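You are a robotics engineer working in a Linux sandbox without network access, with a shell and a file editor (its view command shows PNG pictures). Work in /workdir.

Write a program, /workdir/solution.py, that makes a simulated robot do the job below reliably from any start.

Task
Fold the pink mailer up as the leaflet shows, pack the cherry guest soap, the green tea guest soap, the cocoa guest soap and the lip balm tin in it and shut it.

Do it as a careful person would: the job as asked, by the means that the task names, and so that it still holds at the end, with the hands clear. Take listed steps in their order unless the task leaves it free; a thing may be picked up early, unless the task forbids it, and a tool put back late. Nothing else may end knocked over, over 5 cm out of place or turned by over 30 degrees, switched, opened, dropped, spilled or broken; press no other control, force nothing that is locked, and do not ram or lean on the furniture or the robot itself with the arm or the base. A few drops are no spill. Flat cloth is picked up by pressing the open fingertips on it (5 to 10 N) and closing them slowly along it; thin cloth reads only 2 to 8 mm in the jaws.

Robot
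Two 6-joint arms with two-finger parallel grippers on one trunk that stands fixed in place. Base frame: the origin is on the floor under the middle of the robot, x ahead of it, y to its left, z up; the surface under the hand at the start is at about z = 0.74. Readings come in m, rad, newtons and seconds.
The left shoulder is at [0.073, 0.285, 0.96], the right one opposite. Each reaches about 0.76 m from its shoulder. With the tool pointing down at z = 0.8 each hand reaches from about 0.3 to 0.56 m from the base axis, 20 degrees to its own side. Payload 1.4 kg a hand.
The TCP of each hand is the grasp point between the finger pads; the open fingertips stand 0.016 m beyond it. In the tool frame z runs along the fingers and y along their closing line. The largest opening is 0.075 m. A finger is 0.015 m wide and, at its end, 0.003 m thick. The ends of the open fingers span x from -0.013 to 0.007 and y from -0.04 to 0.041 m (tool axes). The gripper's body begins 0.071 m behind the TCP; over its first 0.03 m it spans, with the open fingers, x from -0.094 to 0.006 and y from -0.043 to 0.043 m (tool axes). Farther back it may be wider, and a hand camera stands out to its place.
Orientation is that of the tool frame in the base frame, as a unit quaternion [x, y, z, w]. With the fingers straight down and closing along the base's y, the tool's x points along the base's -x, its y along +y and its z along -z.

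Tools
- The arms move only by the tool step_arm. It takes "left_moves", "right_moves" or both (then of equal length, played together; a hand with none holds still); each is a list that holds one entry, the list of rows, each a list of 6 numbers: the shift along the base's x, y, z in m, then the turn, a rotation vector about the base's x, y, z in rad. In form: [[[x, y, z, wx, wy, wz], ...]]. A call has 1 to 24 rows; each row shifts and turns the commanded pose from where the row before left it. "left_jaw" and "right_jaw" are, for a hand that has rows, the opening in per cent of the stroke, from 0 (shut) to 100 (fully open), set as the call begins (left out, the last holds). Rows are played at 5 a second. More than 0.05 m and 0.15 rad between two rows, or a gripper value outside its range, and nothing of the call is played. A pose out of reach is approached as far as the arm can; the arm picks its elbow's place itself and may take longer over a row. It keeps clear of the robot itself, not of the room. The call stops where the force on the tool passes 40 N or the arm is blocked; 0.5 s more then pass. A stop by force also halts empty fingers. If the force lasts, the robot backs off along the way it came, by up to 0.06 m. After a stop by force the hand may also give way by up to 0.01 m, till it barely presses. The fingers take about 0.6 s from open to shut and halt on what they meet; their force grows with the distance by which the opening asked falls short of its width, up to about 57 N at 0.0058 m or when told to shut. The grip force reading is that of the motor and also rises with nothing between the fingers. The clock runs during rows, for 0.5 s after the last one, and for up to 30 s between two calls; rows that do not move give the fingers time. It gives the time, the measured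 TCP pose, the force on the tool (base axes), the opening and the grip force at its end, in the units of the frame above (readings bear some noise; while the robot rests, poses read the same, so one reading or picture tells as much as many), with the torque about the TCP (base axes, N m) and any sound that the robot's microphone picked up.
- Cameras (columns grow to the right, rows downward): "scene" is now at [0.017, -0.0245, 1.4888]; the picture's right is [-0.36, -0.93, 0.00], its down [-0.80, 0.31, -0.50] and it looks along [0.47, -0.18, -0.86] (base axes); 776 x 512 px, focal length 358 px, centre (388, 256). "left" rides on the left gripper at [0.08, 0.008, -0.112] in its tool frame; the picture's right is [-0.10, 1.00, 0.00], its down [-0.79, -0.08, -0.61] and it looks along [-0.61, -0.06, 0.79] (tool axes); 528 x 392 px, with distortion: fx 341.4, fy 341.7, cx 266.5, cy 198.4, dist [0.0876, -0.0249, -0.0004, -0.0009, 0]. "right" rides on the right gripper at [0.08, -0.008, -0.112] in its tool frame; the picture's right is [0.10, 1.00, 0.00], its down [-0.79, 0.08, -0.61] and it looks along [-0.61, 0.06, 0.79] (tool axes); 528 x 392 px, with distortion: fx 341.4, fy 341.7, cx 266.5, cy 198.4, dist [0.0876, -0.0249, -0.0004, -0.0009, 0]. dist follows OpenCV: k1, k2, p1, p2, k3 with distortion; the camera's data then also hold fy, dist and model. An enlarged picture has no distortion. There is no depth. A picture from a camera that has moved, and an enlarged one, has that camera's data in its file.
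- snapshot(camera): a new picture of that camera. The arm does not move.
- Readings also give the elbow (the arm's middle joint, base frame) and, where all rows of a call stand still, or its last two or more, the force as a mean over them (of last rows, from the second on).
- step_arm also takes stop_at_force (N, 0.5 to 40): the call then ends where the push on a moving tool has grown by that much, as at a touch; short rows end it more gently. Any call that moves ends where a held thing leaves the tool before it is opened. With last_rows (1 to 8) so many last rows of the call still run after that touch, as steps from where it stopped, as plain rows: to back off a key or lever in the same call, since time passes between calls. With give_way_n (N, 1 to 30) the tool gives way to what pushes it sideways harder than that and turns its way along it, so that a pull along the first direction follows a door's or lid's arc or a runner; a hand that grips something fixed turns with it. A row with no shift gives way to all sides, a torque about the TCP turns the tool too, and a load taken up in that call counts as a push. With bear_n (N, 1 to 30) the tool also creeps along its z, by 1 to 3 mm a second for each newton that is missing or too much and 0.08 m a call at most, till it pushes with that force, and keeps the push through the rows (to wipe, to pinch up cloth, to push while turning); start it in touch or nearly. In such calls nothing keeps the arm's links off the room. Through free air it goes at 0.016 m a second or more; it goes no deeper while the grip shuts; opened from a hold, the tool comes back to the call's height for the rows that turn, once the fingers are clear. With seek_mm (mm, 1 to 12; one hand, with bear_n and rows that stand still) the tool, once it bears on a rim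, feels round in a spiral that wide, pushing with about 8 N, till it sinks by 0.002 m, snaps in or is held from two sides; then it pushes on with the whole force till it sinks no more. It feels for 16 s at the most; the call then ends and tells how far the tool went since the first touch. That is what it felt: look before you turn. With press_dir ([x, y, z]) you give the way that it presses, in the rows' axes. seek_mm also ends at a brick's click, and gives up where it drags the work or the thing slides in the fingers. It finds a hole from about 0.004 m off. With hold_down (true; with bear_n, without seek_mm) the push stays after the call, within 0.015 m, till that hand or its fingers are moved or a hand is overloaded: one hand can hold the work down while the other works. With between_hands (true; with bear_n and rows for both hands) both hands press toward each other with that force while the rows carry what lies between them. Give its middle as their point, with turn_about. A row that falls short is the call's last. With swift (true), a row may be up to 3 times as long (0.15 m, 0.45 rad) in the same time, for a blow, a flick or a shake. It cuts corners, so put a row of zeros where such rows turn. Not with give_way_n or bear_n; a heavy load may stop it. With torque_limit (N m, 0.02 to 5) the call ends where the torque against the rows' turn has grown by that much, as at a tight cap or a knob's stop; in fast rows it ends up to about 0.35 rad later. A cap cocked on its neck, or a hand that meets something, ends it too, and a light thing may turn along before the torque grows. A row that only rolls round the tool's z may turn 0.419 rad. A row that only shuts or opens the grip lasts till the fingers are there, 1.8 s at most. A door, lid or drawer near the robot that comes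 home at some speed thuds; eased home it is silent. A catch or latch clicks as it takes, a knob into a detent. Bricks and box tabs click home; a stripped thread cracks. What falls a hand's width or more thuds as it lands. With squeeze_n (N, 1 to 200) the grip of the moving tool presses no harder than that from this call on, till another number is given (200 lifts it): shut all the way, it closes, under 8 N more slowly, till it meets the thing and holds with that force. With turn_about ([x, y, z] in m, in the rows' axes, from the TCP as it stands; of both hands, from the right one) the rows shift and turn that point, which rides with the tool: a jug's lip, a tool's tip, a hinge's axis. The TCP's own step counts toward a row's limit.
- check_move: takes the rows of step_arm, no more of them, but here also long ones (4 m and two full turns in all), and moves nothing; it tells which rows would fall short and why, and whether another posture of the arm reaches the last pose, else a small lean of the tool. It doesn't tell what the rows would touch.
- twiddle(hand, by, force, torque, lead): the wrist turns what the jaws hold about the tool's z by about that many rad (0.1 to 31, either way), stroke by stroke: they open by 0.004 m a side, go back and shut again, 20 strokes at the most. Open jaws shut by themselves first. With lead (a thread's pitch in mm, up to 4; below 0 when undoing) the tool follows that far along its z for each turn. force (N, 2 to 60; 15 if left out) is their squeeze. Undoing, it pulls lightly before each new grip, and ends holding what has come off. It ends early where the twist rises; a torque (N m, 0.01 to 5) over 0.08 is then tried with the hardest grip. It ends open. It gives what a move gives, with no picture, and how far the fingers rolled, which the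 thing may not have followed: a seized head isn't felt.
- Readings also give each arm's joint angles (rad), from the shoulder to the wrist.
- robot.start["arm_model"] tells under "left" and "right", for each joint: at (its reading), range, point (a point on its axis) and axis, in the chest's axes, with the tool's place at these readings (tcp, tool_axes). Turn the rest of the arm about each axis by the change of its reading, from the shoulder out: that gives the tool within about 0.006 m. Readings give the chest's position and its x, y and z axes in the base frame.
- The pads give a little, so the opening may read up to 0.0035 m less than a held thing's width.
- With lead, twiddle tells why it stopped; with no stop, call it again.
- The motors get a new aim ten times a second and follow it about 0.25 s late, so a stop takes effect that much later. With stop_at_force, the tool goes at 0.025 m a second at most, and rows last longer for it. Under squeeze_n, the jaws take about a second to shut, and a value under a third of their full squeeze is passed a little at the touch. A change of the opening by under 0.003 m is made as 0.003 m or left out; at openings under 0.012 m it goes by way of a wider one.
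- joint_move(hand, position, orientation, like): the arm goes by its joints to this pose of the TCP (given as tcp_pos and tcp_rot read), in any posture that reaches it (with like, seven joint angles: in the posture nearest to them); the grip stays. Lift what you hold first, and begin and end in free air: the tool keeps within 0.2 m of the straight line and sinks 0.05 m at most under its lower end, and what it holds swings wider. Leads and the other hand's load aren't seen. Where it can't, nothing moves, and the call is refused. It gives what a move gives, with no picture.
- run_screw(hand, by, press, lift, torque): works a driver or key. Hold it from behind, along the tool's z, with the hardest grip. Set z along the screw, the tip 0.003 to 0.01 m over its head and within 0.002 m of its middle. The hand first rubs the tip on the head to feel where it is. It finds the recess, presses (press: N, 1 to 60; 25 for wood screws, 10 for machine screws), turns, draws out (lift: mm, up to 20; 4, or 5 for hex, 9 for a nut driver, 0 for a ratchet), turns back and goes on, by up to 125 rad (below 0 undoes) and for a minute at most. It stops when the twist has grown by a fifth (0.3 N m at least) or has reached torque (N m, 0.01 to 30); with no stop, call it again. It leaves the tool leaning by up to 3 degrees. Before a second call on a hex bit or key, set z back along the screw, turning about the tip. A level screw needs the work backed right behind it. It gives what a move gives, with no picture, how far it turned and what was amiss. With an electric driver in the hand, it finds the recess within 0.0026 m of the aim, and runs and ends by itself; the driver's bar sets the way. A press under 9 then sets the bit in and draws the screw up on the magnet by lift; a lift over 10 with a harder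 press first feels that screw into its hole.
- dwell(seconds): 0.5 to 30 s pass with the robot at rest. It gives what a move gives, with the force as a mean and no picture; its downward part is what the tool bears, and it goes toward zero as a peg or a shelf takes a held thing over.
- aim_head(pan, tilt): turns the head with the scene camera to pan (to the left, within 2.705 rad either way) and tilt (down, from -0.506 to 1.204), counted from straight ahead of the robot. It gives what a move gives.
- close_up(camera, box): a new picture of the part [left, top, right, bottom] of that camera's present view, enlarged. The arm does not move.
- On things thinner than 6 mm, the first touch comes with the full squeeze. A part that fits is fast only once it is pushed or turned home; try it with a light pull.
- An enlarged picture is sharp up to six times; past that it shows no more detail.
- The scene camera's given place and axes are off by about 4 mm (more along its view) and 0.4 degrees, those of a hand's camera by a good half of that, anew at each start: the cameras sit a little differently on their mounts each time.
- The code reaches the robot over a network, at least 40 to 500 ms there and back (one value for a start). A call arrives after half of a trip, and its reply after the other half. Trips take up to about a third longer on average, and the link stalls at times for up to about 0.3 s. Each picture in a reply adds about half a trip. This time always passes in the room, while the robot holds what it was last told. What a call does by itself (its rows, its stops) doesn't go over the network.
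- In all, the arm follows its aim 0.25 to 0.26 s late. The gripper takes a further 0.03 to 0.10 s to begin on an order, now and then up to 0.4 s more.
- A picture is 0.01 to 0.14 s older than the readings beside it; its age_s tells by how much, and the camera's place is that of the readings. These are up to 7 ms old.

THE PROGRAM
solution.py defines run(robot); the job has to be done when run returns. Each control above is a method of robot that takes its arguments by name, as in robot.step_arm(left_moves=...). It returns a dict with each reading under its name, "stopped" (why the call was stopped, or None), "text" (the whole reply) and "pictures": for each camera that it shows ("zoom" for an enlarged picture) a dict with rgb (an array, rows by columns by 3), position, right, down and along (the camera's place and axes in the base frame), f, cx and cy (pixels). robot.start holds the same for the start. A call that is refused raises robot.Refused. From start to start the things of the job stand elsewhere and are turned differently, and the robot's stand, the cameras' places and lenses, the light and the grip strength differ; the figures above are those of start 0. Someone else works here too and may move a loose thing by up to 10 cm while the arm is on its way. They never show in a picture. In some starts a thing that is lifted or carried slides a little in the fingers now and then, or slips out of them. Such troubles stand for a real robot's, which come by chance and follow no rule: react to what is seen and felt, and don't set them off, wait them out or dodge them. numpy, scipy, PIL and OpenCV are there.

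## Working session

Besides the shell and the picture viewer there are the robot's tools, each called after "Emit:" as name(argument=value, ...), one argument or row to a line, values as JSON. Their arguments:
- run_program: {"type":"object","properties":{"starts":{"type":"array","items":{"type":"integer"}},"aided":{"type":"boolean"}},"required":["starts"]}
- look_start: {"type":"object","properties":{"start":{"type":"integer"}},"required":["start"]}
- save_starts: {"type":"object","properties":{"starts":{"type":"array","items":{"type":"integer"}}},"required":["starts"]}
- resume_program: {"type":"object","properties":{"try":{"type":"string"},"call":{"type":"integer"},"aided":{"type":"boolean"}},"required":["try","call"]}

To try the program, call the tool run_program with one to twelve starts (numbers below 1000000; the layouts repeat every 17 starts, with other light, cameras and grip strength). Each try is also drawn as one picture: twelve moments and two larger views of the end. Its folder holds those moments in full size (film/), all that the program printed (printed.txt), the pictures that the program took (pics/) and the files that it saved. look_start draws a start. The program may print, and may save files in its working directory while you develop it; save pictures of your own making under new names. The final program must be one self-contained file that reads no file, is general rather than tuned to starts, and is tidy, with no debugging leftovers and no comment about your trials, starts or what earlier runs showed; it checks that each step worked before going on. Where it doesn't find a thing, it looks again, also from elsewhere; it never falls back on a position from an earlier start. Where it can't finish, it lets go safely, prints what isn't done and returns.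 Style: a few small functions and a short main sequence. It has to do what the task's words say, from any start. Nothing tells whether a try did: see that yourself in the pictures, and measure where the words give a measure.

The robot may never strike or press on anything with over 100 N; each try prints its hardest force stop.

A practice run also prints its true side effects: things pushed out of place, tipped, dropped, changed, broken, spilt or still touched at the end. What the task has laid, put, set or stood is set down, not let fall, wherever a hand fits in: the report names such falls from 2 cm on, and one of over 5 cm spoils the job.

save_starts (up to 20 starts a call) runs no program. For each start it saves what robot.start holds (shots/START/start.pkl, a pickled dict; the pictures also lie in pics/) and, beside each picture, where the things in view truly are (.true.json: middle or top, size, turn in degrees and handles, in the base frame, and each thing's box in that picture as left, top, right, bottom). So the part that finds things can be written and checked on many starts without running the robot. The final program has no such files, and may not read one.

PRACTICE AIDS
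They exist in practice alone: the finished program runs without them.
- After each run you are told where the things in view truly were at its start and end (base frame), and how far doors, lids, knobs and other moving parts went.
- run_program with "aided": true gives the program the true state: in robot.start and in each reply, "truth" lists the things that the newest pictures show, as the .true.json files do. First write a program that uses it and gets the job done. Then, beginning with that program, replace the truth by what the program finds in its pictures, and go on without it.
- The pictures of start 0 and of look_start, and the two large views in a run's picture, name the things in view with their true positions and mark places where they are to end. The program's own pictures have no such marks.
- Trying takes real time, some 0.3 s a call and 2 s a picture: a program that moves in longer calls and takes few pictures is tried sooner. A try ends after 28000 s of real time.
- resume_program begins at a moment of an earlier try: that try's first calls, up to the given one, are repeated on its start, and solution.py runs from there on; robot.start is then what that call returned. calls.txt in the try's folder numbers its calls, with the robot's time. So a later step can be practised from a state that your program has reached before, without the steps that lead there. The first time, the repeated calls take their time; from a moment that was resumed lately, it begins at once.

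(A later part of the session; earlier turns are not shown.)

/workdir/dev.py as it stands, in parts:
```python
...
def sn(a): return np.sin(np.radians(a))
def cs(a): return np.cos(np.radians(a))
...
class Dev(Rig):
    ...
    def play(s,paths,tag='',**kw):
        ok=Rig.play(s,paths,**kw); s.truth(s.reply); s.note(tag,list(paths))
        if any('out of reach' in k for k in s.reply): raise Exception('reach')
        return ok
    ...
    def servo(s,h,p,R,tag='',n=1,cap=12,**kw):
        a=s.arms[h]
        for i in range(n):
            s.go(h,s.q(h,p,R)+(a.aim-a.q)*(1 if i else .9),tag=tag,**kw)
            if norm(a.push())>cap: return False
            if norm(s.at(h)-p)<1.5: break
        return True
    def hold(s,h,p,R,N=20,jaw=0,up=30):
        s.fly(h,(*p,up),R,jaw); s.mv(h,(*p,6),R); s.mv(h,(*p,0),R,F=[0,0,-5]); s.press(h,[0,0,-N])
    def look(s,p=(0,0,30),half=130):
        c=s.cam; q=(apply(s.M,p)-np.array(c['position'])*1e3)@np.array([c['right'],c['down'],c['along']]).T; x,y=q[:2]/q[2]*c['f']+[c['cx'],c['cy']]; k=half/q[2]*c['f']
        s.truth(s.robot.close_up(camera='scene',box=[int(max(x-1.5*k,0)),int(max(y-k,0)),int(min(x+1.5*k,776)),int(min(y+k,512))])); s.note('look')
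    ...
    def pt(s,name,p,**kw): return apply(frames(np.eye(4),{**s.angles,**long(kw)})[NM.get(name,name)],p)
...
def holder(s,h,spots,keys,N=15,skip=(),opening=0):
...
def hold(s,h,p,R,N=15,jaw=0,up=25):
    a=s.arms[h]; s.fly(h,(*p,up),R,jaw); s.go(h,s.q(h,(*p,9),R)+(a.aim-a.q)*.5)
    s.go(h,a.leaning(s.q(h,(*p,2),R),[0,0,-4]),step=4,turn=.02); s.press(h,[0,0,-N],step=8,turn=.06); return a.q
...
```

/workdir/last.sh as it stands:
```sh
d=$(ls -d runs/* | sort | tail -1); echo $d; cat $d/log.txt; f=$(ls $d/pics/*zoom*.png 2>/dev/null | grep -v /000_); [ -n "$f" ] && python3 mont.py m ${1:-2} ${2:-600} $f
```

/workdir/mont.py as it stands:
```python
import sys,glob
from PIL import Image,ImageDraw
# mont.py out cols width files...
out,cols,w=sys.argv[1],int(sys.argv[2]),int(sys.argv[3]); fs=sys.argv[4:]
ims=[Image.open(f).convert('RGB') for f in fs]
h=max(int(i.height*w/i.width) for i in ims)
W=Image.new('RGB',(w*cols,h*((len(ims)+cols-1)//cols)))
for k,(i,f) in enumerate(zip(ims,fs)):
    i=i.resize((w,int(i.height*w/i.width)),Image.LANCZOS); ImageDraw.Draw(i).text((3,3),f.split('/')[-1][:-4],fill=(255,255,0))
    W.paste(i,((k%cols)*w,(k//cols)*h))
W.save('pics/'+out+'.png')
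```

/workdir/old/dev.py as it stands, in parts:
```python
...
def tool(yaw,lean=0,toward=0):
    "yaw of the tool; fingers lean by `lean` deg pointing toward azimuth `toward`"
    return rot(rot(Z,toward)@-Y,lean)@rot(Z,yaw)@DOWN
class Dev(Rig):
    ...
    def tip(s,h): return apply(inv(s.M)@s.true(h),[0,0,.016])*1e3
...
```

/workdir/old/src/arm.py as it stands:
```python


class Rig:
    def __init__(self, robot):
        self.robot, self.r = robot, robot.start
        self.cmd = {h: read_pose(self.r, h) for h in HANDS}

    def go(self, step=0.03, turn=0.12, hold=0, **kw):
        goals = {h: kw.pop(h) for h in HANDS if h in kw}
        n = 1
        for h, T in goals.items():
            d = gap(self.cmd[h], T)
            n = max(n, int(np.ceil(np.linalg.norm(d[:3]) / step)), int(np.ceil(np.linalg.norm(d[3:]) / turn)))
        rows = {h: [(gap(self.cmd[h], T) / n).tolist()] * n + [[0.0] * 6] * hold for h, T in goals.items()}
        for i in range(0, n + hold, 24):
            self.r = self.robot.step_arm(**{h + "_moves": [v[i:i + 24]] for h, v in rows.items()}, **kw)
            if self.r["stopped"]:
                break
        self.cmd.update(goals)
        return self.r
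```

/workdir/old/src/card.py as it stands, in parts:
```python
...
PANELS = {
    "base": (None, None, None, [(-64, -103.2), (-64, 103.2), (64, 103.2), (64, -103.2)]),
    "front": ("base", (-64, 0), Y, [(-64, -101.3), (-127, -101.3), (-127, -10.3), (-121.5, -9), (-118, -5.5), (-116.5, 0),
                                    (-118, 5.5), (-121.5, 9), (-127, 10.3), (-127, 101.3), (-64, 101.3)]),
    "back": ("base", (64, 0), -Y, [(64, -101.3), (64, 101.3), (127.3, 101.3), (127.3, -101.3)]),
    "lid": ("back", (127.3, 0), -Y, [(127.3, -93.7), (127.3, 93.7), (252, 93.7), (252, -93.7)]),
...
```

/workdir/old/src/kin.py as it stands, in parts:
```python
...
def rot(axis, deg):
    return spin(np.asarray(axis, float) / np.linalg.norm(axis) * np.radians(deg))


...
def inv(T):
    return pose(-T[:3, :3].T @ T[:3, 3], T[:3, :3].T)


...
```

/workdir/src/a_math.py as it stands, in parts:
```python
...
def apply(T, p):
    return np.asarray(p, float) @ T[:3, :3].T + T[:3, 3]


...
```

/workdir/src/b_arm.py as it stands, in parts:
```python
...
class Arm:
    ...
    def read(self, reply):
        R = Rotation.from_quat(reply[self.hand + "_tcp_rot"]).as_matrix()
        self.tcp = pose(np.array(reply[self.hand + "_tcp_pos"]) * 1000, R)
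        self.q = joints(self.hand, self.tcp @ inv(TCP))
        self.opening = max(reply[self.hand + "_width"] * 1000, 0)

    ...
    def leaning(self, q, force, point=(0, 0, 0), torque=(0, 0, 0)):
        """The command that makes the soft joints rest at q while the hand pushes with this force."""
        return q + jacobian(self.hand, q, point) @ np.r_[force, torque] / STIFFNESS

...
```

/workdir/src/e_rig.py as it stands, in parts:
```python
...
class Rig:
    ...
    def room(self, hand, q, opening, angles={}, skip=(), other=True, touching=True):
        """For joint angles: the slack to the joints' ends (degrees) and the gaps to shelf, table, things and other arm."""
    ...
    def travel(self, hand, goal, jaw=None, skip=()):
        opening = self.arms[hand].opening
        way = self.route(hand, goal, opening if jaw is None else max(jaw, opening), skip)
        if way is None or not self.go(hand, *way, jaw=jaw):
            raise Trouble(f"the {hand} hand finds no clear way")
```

View /workdir/pics/m.png

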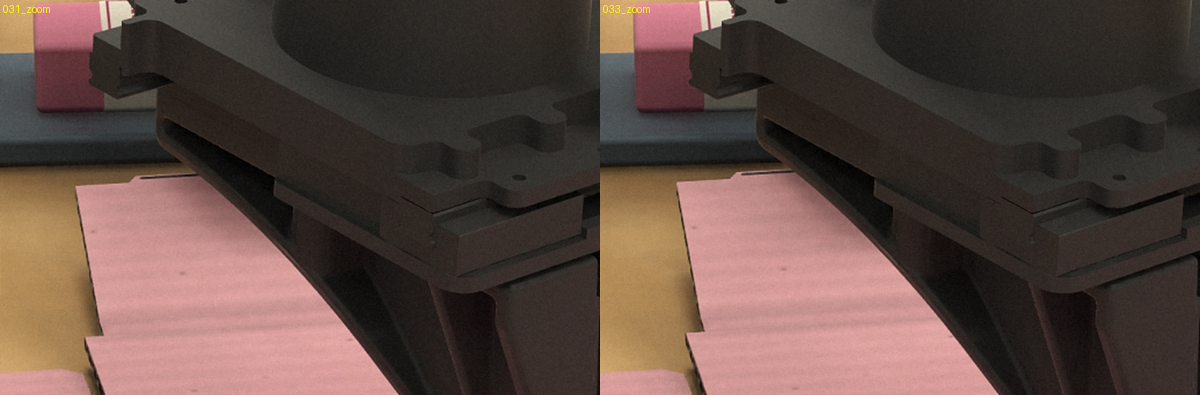

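```bash
cd /workdir
python3 - <<'E'
s=open('dev.py').read()
s+='''
class Walk:
    def __init__(k,g,h,E,d,R0,w=40):
        k.g,k.h,k.E,k.d,k.R0,k.w=g,h,np.array([*E,1.]),np.array([*d,0.]),R0,w; side=np.sign(R0[:,1]@k.d)
        k.S=np.array([6,side*w/2,0]); k.L=np.array([-6,side*w/2,0]); k.ax=np.cross(k.d,Z)
    def ori(k,psi,gam,lam): R0=k.R0; return rot(k.ax,-lam)@rot(np.cross(R0[:,0],Z),-gam)@rot(np.cross(R0[:,0],-k.d),-psi)@R0
    def q(k,p,R,pt): return k.g.q(k.h,p-R@pt,R)
    def step(k,p,R,F,tag,pt,hq=None,N=15,**kw):
        g=k.g; arm=g.arms[k.h]; F=g.M[:3,:3]@np.array(F,float); P={k.h:[arm.leaning(k.q(p,R,pt),F,pt)]}
        if hq is not None: P[OTHER[k.h]]=[g.arms[OTHER[k.h]].leaning(hq,[*(-.4*F[:2]),-N])]
        g.play(P,tag=tag,**{'step':6,'turn':.08,**kw})
        T=inv(g.M)@arm.tip(); print('      S',apply(T,k.S),'L',apply(T,k.L),file=g.log)
    def run(k,Rad=4,lift=10,lam=32,hq=None,N=15,gam=25):
        g,h,E,d,L=k.g,k.h,k.E,k.d,k.L; arm=g.arms[h]; R=k.ori(7,0,6)
        g.servo(h,E+d*8+[0,0,10]-R@L,R,n=2)
        g.go(h,arm.leaning(k.q(E+d*6-Z,R,L),[0,0,-3],L),step=4,turn=.02)
        k.step(E-Z,R,-d*Rad-2*Z,'butt',L,hq,N,rest=1)
        k.step(E+lift*Z,R,-d*Rad+.5*Z,'lift',L,hq,N)
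        k.step(E+lift*Z,k.ori(7,gam,6),-d*Rad+.5*Z,'roll',L,hq,N)
        k.step(E+(lift-3)*Z,k.ori(0,gam,lam),-d*Rad+.5*Z,'lean',L,hq,N)
'''
open('dev.py','w').write(s)
E
cat > solution.py <<'E'
exec(open('/workdir/dev.py').read())
def run(robot):
    g=Dev(robot,14); h='right'; o='left'
    k=Walk(g,h,(-127,-30),(-1,0),tool(90),w=20); E=k.E
    keys=[(k.q(E,k.ori(7,0,6),k.L),k.w,{}),(k.q(E,k.ori(0,25,20),k.L),k.w,{}),(k.q(g.pt('F',E,F=110),k.ori(0,25,20),k.L),k.w,{'F':110})]
    print([g.room(h,q[0],k.w,other=False,skip=PANELS) for q in keys],file=g.log)
    P,H=g.holder(o,[(u,v,abs(v-E[1])/30) for u in (0,25,50) for v in (-30,0,20,40,60,80)],keys,N=17)
    hq=g.hold(o,P,H,N=17)
    g.travel(h,k.q(E+k.d*8+[0,0,30],k.ori(7,0,6),k.L),jaw=k.w)
    k.run(5,9,20,hq,17)
    g.look((-127,-25,10),50)
    R=k.ori(0,25,20)
    for a in (15,25,40,60,85,112):
        T=4*min(1,a/25); H_=T/sn(min(a+22,90))
        k.step(g.pt('F',E,F=a)+[0,0,-8 if a<50 else -12],R,[H_*cs(22),0,H_*sn(22)] if a<70 else [T*sn(a),0,T*cs(a)],f'a{a}',k.S,hq,17,step=12)
    g.look((-64,-25,30),90)
E
```

```text
(no output)
```

Emit:
run_program(
  starts=[14],
  aided=true,
)

```text
start 14: the program crashed; ended at 14 s after 5 calls; force stops 0; side effects: mailer is still touched; picture: runs/036_start14/film.png
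truly, at the start (base frame, m): pink mailer middle [0.412, -0.109, 0.741], turned -109.0 degrees; cherry guest soap middle [0.509, 0.232, 0.757], turned 64.0 degrees; pink mailer inside top [0.416, -0.11, 0.743], turned -109.0 degrees; green tea guest soap middle [0.419, 0.276, 0.757], turned 64.0 degrees; cocoa guest soap middle [0.371, -0.4, 0.757], turned -90.0 degrees; lip balm tin middle [0.471, -0.4, 0.757], turned -90.0 degrees; pink mailer right outer wall middle [0.367, -0.236, 0.741], turned to 0.0 degrees (shut 90.0, open 0.0); pink mailer right wall top middle [0.356, -0.269, 0.741], turned to 0.0 degrees (shut 90.0, open 0.0); pink mailer right inner wall middle [0.344, -0.302, 0.741], turned to 0.0 degrees (shut 90.0, open 0.0); pink mailer right back ear middle [0.458, -0.261, 0.741], turned to 0.0 degrees (shut 90.0, open 0.0); pink mailer right front ear middle [0.28, -0.199, 0.741], turned to -0.0 degrees (shut 90.0, open 0.0); sample board middle [0.421, -0.4, 0.744], turned -90.0 degrees; pink mailer back wall middle [0.502, -0.14, 0.741], turned to -0.0 degrees (shut 90.0, open 0.0); pink mailer front wall middle [0.322, -0.077, 0.741], turned to 0.0 degrees (shut 90.0, open 0.0); pink mailer right lid wing middle [0.554, -0.281, 0.741], turned to 0.0 degrees (shut 90.0, open 0.0); pink mailer left front ear middle [0.365, 0.044, 0.741], turned to -0.0 degrees (shut 90.0, open 0.0)
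truly, at the end (base frame, m): pink mailer middle [0.412, -0.109, 0.741], turned -109.0 degrees; cherry guest soap middle [0.509, 0.232, 0.757], turned 64.0 degrees; pink mailer inside top [0.416, -0.11, 0.743], turned -109.0 degrees; green tea guest soap middle [0.419, 0.276, 0.757], turned 64.0 degrees; cocoa guest soap middle [0.371, -0.4, 0.757], turned -90.0 degrees; lip balm tin middle [0.471, -0.4, 0.757], turned -90.0 degrees; pink mailer back wall middle [0.502, -0.14, 0.741], turned to 0.0 degrees (shut 90.0, open 0.0); pink mailer front wall middle [0.322, -0.077, 0.742], turned to -0.0 degrees (shut 90.0, open 0.0); pink mailer right front ear middle [0.28, -0.199, 0.742], turned to -0.0 degrees (shut 90.0, open 0.0); pink mailer left back ear middle [0.543, -0.019, 0.741], turned to 0.0 degrees (shut 90.0, open 0.0); pink mailer left outer wall middle [0.456, 0.019, 0.741], turned to 0.0 degrees (shut 90.0, open 0.0); pink mailer lid middle [0.591, -0.171, 0.741], turned to -0.0 degrees (shut 90.0, open 0.0); pink mailer right back ear middle [0.458, -0.261, 0.741], turned to 0.0 degrees (shut 90.0, open 0.0); pink mailer right outer wall middle [0.367, -0.236, 0.741], turned to 0.0 degrees (shut 90.0, open 0.0); pink mailer left wall top middle [0.468, 0.051, 0.742], turned to -0.0 degrees (shut 90.0, open 0.0); pink mailer left lid wing middle [0.63, -0.063, 0.741], turned to 0.0 degrees (shut 90.0, open 0.0)
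truly, parts that move: pink mailer right outer wall turns from 90 (shut) to 0 (open) degrees: 0 at the start, 0 to 0 on the way, 0 at the end; pink mailer right wall top turns from 90 (shut) to 0 (open) degrees: 0 at the start, 0 to 0 on the way, 0 at the end; pink mailer right inner wall turns from 90 (shut) to 0 (open) degrees: 0 at the start, 0 to 0 on the way, 0 at the end; pink mailer right back ear turns from 90 (shut) to 0 (open) degrees: 0 at the start, 0 to 0 on the way, 0 at the end; pink mailer right front ear turns from 90 (shut) to 0 (open) degrees: -0 at the start, -0 to -0 on the way, -0 at the end; pink mailer back wall turns from 90 (shut) to 0 (open) degrees: -0 at the start, -0 to -0 on the way, 0 at the end; pink mailer front wall turns from 90 (shut) to 0 (open) degrees: 0 at the start, 0 to 0 on the way, -0 at the end; pink mailer right lid wing turns from 90 (shut) to 0 (open) degrees: 0 at the start, 0 to 0 on the way, 0 at the end
Traceback (most recent call last):
  File "solution.py", line 9, in run
    g.travel(h,k.q(E+k.d*8+[0,0,30],k.ori(7,0,6),k.L),jaw=k.w)
    ~~~~~~~~^^^^^^^^^^^^^^^^^^^^^^^^^^^^^^^^^^^^^^^^^^^^^^^^^^
  File "/workdir/src/e_rig.py", line 112, in travel
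    if way is None or not self.go(hand, *way, jaw=jaw):
                          ~~~~~~~^^^^^^^^^^^^^^^^^^^^^
  File "/workdir/src/e_rig.py", line 73, in go
    return self.play({hand: path or [self.arms[hand].aim]}, **options)
           ~~~~~~~~~^^^^^^^^^^^^^^^^^^^^^^^^^^^^^^^^^^^^^^^^^^^^^^^^^^
  File "<string>", line 50, in play
Exception: reach
```

```bash
cd /workdir && sh last.sh 2 600
```

```text
runs/036_start14
[array([ 57.8,  33.2,  33.4, 194.4,  99. ]), array([ 25. ,   6.7,  25.6, 130.8,  99. ]), array([ 38.4,  92.3,  85.4, 143.1,  99. ])]
   holder left [50.  0.] lean 40 toward -80 lag 0.12 [ 15.3 182.9  27.3  18.6  35.1]
1  l[46.7 -0.5 26.7] P[-0.1  0.4  1.6]  M([0.412, -0.109, 0.741], -109.0, 0)
2  l[53.2 -0.4 14.5] P[ 0.2 -0.4 -0.3] 
3  l[48.5  1.2  5.2] P[ 0.6 -0.7 -4.5] 
4 press l[45.5  2.3  1.3] P[ -0.1   0.2 -16.1] 
5  r[-125.2  -48.5   28.2] P[0. 0. 0.] w20.1/0  [right hand out of reach, approached as far as the arm can: row 19 (row 19: the arm would meet the other arm; short by 0.009 m and 0.07 rad)]
```

```bash
cd /workdir && ls && wc -l src/*.py dev.py solution.py
```

```text
cal_1.pkl
cal_14.pkl
calfit.py
caltest.py
dev.py
exp.py
fitcol.py
fitcol2.py
geo.py
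last.sh
mont.py
offcal.py
old
pics
runs
shots
solution.py
src
start0
stiff.py
stiff2.py
stiff3.py
tab.py
topview.py
   55 src/a_math.py
  121 src/b_arm.py
   54 src/c_card.py
  113 src/e_rig.py
  167 dev.py
   16 solution.py
  526 total
```

```bash
cd /workdir && cat src/a_math.py src/b_arm.py src/c_card.py
```

```text
import numpy as np
import cv2
from scipy.spatial.transform import Rotation

X, Y, Z = np.eye(3)
SIDE = {"left": 1, "right": -1}
OTHER = {"left": "right", "right": "left"}
TABLE = 740.0


def spin(v):
    return cv2.Rodrigues(np.asarray(v, float))[0]


def rot(axis, degrees):
    return spin(np.asarray(axis, float) / np.linalg.norm(axis) * np.radians(degrees))


def turns(axis, angle):
    """Rotation matrices about a coordinate axis, for an array of angles in rad."""
    R = np.zeros(np.shape(angle) + (3, 3))
    i, j = (axis + 1) % 3, (axis + 2) % 3
    R[..., axis, axis] = 1
    R[..., i, i] = R[..., j, j] = np.cos(angle)
    R[..., j, i] = np.sin(angle)
    R[..., i, j] = -R[..., j, i]
    return R


def pose(p, R=np.eye(3)):
    T = np.zeros(np.broadcast_shapes(np.shape(p)[:-1], np.shape(R)[:-2]) + (4, 4))
    T[..., :3, :3], T[..., :3, 3], T[..., 3, 3] = R, p, 1
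    return T


def inv(T):
    return pose(-T[:3, :3].T @ T[:3, 3], T[:3, :3].T)


def apply(T, p):
    return np.asarray(p, float) @ T[:3, :3].T + T[:3, 3]


def about(point, R):
    """The turn R about a point."""
    return pose(point - R @ np.asarray(point, float), R)


def gap(A, B):
    """The shift and the rotation vector that lead from one pose to another."""
    return np.r_[B[:3, 3] - A[:3, 3], Rotation.from_matrix(B[:3, :3] @ A[:3, :3].T).as_rotvec()]


def norm(v):
    return np.linalg.norm(v, axis=-1)


# The arms. The working point of a hand is the middle between its fingertips.
DOWN = np.diag([-1.0, 1.0, -1.0])
UPPER, FORE, CRANK, WRIST = 263.93, 245.0, 60.06, 74.73
TIP, TCP = np.array([44.0, 0.0, 181.56]), pose([0, 0, -16.0])
LOW = np.array([-2.583, -1.536, 0.5, -1.536, -1.536, -2.059])
HIGH = np.array([3.019, 2.059, 3.054, 1.536, 1.536, 2.059])
STIFFNESS = np.array([80, 80, 80, 10, 10, 10]) * 1000.0
FRICTION = np.radians([0.3, 0.8, 0.5, 0.5, 0.4, 0.3])
SHELF = np.array([[-1000, -520, 840], [190, 520, 895]])

# Spheres that cover an arm: link (6 hand, 3 wrist, 2 forearm), x, y, z, radius, and whether it rides on a finger.
# Those with a y have a twin on the other side.
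BALLS = [(6, 0, 1, -5, 5, 1), (6, -1, 2, -15, 7, 1), (6, -4, 2, -26, 9, 1), (6, -17, 2, -26, 6, 1), (6, -3, 3, -42, 9, 1),
         (6, -16, 3, -42, 9, 1), (6, -30, 3, -40, 7, 1), (6, -4, 6, -60, 11, 1), (6, -24, 6, -60, 11, 1),
         (6, -46, 6, -58, 10, 1), (6, -6, 10, -80, 13, 1), (6, -35, 10, -78, 13, 1), (6, -62, 10, -76, 13, 1),
         (6, -85, 12, -79, 13, 1), (6, -10, 30, -100, 15, 0), (6, -44, 30, -100, 15, 0), (6, -82, 30, -101, 15, 0),
         (6, -10, 0, -100, 15, 0), (6, -84, 0, -111, 20, 0), (6, -44, 0, -134, 31, 0), (6, -45, 0, -177, 33, 0),
         (6, 84, 0, -137, 20, 0), (6, 45, 0, -140, 10, 0), (6, 10, 0, -140, 10, 0),
         (3, -73, 0, 78, 30, 0), (3, -71, 0, 51, 30, 0), (3, -5, 0, 4, 49, 0),
         (2, -60, 0, 195, 38, 0), (2, -60, 0, 135, 37, 0), (2, -60, 0, 75, 40, 0)]
BALLS = np.array(BALLS + [(k, x, -y, z, r, -f) for k, x, y, z, r, f in BALLS if y], float)
RADII = BALLS[:, 4]
AT_TIP = (BALLS[:, 0] == 6) & (BALLS[:, 3] > -30)


def shoulder(hand):
    return np.array([60.0, 300.0 * SIDE[hand], 960.0])


def chain(hand, q):
    """The frames of the six joints and of the fingertips, for an array of joint angles."""
    s = SIDE[hand]
    steps = ((shoulder(hand), 2, -s), (20 * X, 1, 1), (UPPER * Z, 1, 1), ([-CRANK, 0, FORE], 1, 1),
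             (WRIST * Z, 0, -s), (0 * Z, 2, -s))
    frames = [np.eye(4)]
    for k, (link, axis, sign) in enumerate(steps):
        frames.append(frames[-1] @ pose(link, turns(axis, sign * q[..., k])))
    return frames[1:] + [frames[-1] @ pose(TIP)]


def joints(hand, T):
    """The joint angles for an array of fingertip poses; out of reach, the elbow's angle falls under its range."""
    s, R = SIDE[hand], T[..., :3, :3]
    w = T[..., :3, 3] - R @ TIP - shoulder(hand)
    yaw = np.arctan2(w[..., 1], w[..., 0])
    R = turns(2, -yaw) @ R
    pitch = np.arctan2(R[..., 0, 2], R[..., 2, 2]) % (2 * np.pi)
    R = turns(1, -pitch) @ R
    r, z = norm(w[..., :2]) - 20 - WRIST * np.sin(pitch), w[..., 2] - WRIST * np.cos(pitch)
    fore = np.hypot(FORE, CRANK)
    c = (r * r + z * z - UPPER ** 2 - fore ** 2) / (2 * UPPER * fore)
    bend = np.arccos(np.clip(c, -1, 1))
    q2 = np.arctan2(r, z) - np.arctan2(fore * np.sin(bend), UPPER + fore * np.cos(bend))
    q3 = bend + np.arctan2(CRANK, FORE) - np.maximum(c - 1, 0) * 10
    return np.stack([-s * yaw, q2, q3, pitch - q2 - q3, -s * np.arctan2(-R[..., 1, 2], R[..., 2, 2]),
                     -s * np.arctan2(-R[..., 0, 1], R[..., 0, 0])], -1)


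def jacobian(hand, q, point=(0, 0, 0)):
    """How a point of the hand shifts (three columns) and the hand turns (three more) with each joint."""
    frames, s = chain(hand, q), SIDE[hand]
    axes = np.array([F[:3, :3] @ a for F, a in zip(frames, (-s * Z, Y, Y, Y, -s * X, -s * Z))])
    return np.c_[np.cross(axes, apply(frames[6], point) - np.array(frames)[:6, :3, 3]), axes]


def spheres(hand, q, opening):
    frames, local = chain(hand, q), BALLS[:, 1:4] + np.outer(BALLS[:, 5], Y) * opening / 2
    centres = np.zeros(q.shape[:-1] + (len(BALLS), 3), np.float32)
    for k in (2, 3, 6):
        on = BALLS[:, 0] == k
        centres[..., on, :] = local[on] @ np.swapaxes(frames[k][..., :3, :3], -1, -2) + frames[k][..., None, :3, 3]
    return centres


def shelf_gap(centres):
    return (norm(np.maximum(0, np.maximum(SHELF[0] - centres, centres - SHELF[1]))) - RADII).min(-1)


def arm_gap(a, b):
    d = (a * a).sum(-1)[..., :, None] + (b * b).sum(-1)[..., None, :] - 2 * a @ np.swapaxes(b, -1, -2)
    return (np.sqrt(np.maximum(d, 0)) - RADII[:, None] - RADII).min((-1, -2))


class Arm:
    """One arm: its joints as read and as commanded, and the errors between what is read and what is true."""

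    def __init__(self, hand, reply):
        self.hand, self.errors = hand, np.zeros(17)
        self.read(reply)
        self.aim = self.q

    def read(self, reply):
        R = Rotation.from_quat(reply[self.hand + "_tcp_rot"]).as_matrix()
        self.tcp = pose(np.array(reply[self.hand + "_tcp_pos"]) * 1000, R)
        self.q = joints(self.hand, self.tcp @ inv(TCP))
        self.opening = max(reply[self.hand + "_width"] * 1000, 0)

    def stand(self, errors=None):
        e = self.errors if errors is None else errors
        return pose(e[12:15]) @ about(shoulder(self.hand), spin([e[15], e[16], 0]))

    def tip(self, q=None, errors=None):
        e = self.errors if errors is None else errors
        return self.stand(e) @ chain(self.hand, (self.q if q is None else q) + e[:6])[6]

    def solve(self, T):
        return joints(self.hand, inv(self.stand()) @ T) - self.errors[:6]

    def balls(self, q, opening):
        return apply(self.stand(), spheres(self.hand, q + self.errors[:6], opening))

    def leaning(self, q, force, point=(0, 0, 0), torque=(0, 0, 0)):
        """The command that makes the soft joints rest at q while the hand pushes with this force."""
        return q + jacobian(self.hand, q, point) @ np.r_[force, torque] / STIFFNESS

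    def push(self):
        """The force with which the fingertips push, from how far the joints trail their command."""
        J = jacobian(self.hand, self.q)[:, :3]
        return np.linalg.lstsq(J / (STIFFNESS * FRICTION)[:, None], (self.aim - self.q) / FRICTION, rcond=None)[0]


# The mailer as a flat drawing: x toward the lid, y to the left, from the middle of its floor.
# A panel is given by its parent, a point on its crease, the axis about which it folds up, and its outline.
CARD = 3.0
EAR = [(67.3, 100), (67.3, 156.8), (70.5, 160), (109.8, 160), (122.7, 137), (125.5, 100)]
PANELS = {
    "base": (None, None, None, [(-64, -103.2), (-64, 103.2), (64, 103.2), (64, -103.2)]),
    "front": ("base", (-64, 0), Y, [(-64, -101.3), (-127, -101.3), (-127, -10.3), (-121.5, -9), (-118, -5.5), (-116.5, 0),
                                    (-118, 5.5), (-121.5, 9), (-127, 10.3), (-127, 101.3), (-64, 101.3)]),
    "back": ("base", (64, 0), -Y, [(64, -101.3), (64, 101.3), (127.3, 101.3), (127.3, -101.3)]),
    "lid": ("back", (127.3, 0), -Y, [(127.3, -93.7), (127.3, 93.7), (252, 93.7), (252, -93.7)]),
    "tuck": ("lid", (251, 0), -Y, [(251, -88.3), (251, 88.3), (288, 88.3), (296, 86.7), (303, 82), (307.8, 75), (309.5, 67),
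                                   (309.5, -67), (307.8, -75), (303, -82), (296, -86.7), (288, -88.3)]),
}
for _h, _s in SIDE.items():
    for _name, _parent, _v, _shape in (
            ("front ear", "front", 99.8, [(-u, v) for u, v in EAR]),
            ("back ear", "back", 99.8, EAR),
            ("outer", "base", 103.2, [(-64.2, 103.2), (-65.3, 110), (-65.3, 167.6), (65.3, 167.6), (65.3, 110), (64.2, 103.2)]),
            ("top", _h + " outer", 166.4, [(-61.3, 166.4), (-61.2, 173.1), (61.2, 173.1), (61.3, 166.4)]),
            ("inner", _h + " top", 173.1, [(-61.2, 173.1), (-58.2, 234.5), (58.2, 234.5), (61.2, 173.1)]),
            ("wing", "lid", 91.4, [(129.8, 91.4), (131, 102), (135.5, 111), (143, 120), (153, 129), (166, 138), (182, 147),
                                   (226.2, 147), (246, 91.4)])):
        PANELS[f"{_h} {_name}"] = (_parent, (0, _s * _v), _s * X, [(u, _s * v) for u, v in _shape])
SLOTS = [[(a * 20.5, b * 95), (a * 20.5, b * 99.5), (a * 47, b * 99.5), (a * 47, b * 95)] for a in (1, -1) for b in (1, -1)]


def frames(M, angles):
    """Where each panel's part of the flat drawing lies, with the floor at M and the creases at these angles."""
    out = {}
    for name, (parent, at, axis, _) in PANELS.items():
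        out[name] = out[parent] @ about([*at, CARD / 2], rot(axis, angles.get(name, 0.0))) if parent else M
    return out


def prism(outline, low, high):
    """The bounding planes (rows of normal and offset) of a convex prism: always eight sides, then its two faces."""
    hull = cv2.approxPolyDP(cv2.convexHull(np.float32(outline), clockwise=False), 2.0, True)[:, 0].astype(float)
    d = np.roll(hull, -1, 0) - hull
    n = np.c_[d[:, 1], -d[:, 0]] / norm(d)[:, None]
    sides = np.c_[n, np.zeros(len(n)), -(n @ np.array(outline).T).max(1)]
    return np.r_[sides[np.arange(8) % len(sides)], [[0, 0, -1, low], [0, 0, 1, -high]]]


PRISMS = {name: prism(panel[3], 0, CARD) for name, panel in PANELS.items()}


def solid_gap(centres, radii, planes):
    """The least distance between the spheres and the prisms."""
    planes = np.float32(planes).transpose(1, 0, 2)
    d = planes[..., :3] @ np.float32(centres).reshape(-1, 3).T + planes[..., 3:]
    d = np.hypot(np.maximum(d[:8].max(0), 0), np.maximum(d[8:].max(0), 0)).min(0)
    return (d.reshape(centres.shape[:-1]) - radii).min(-1)
```

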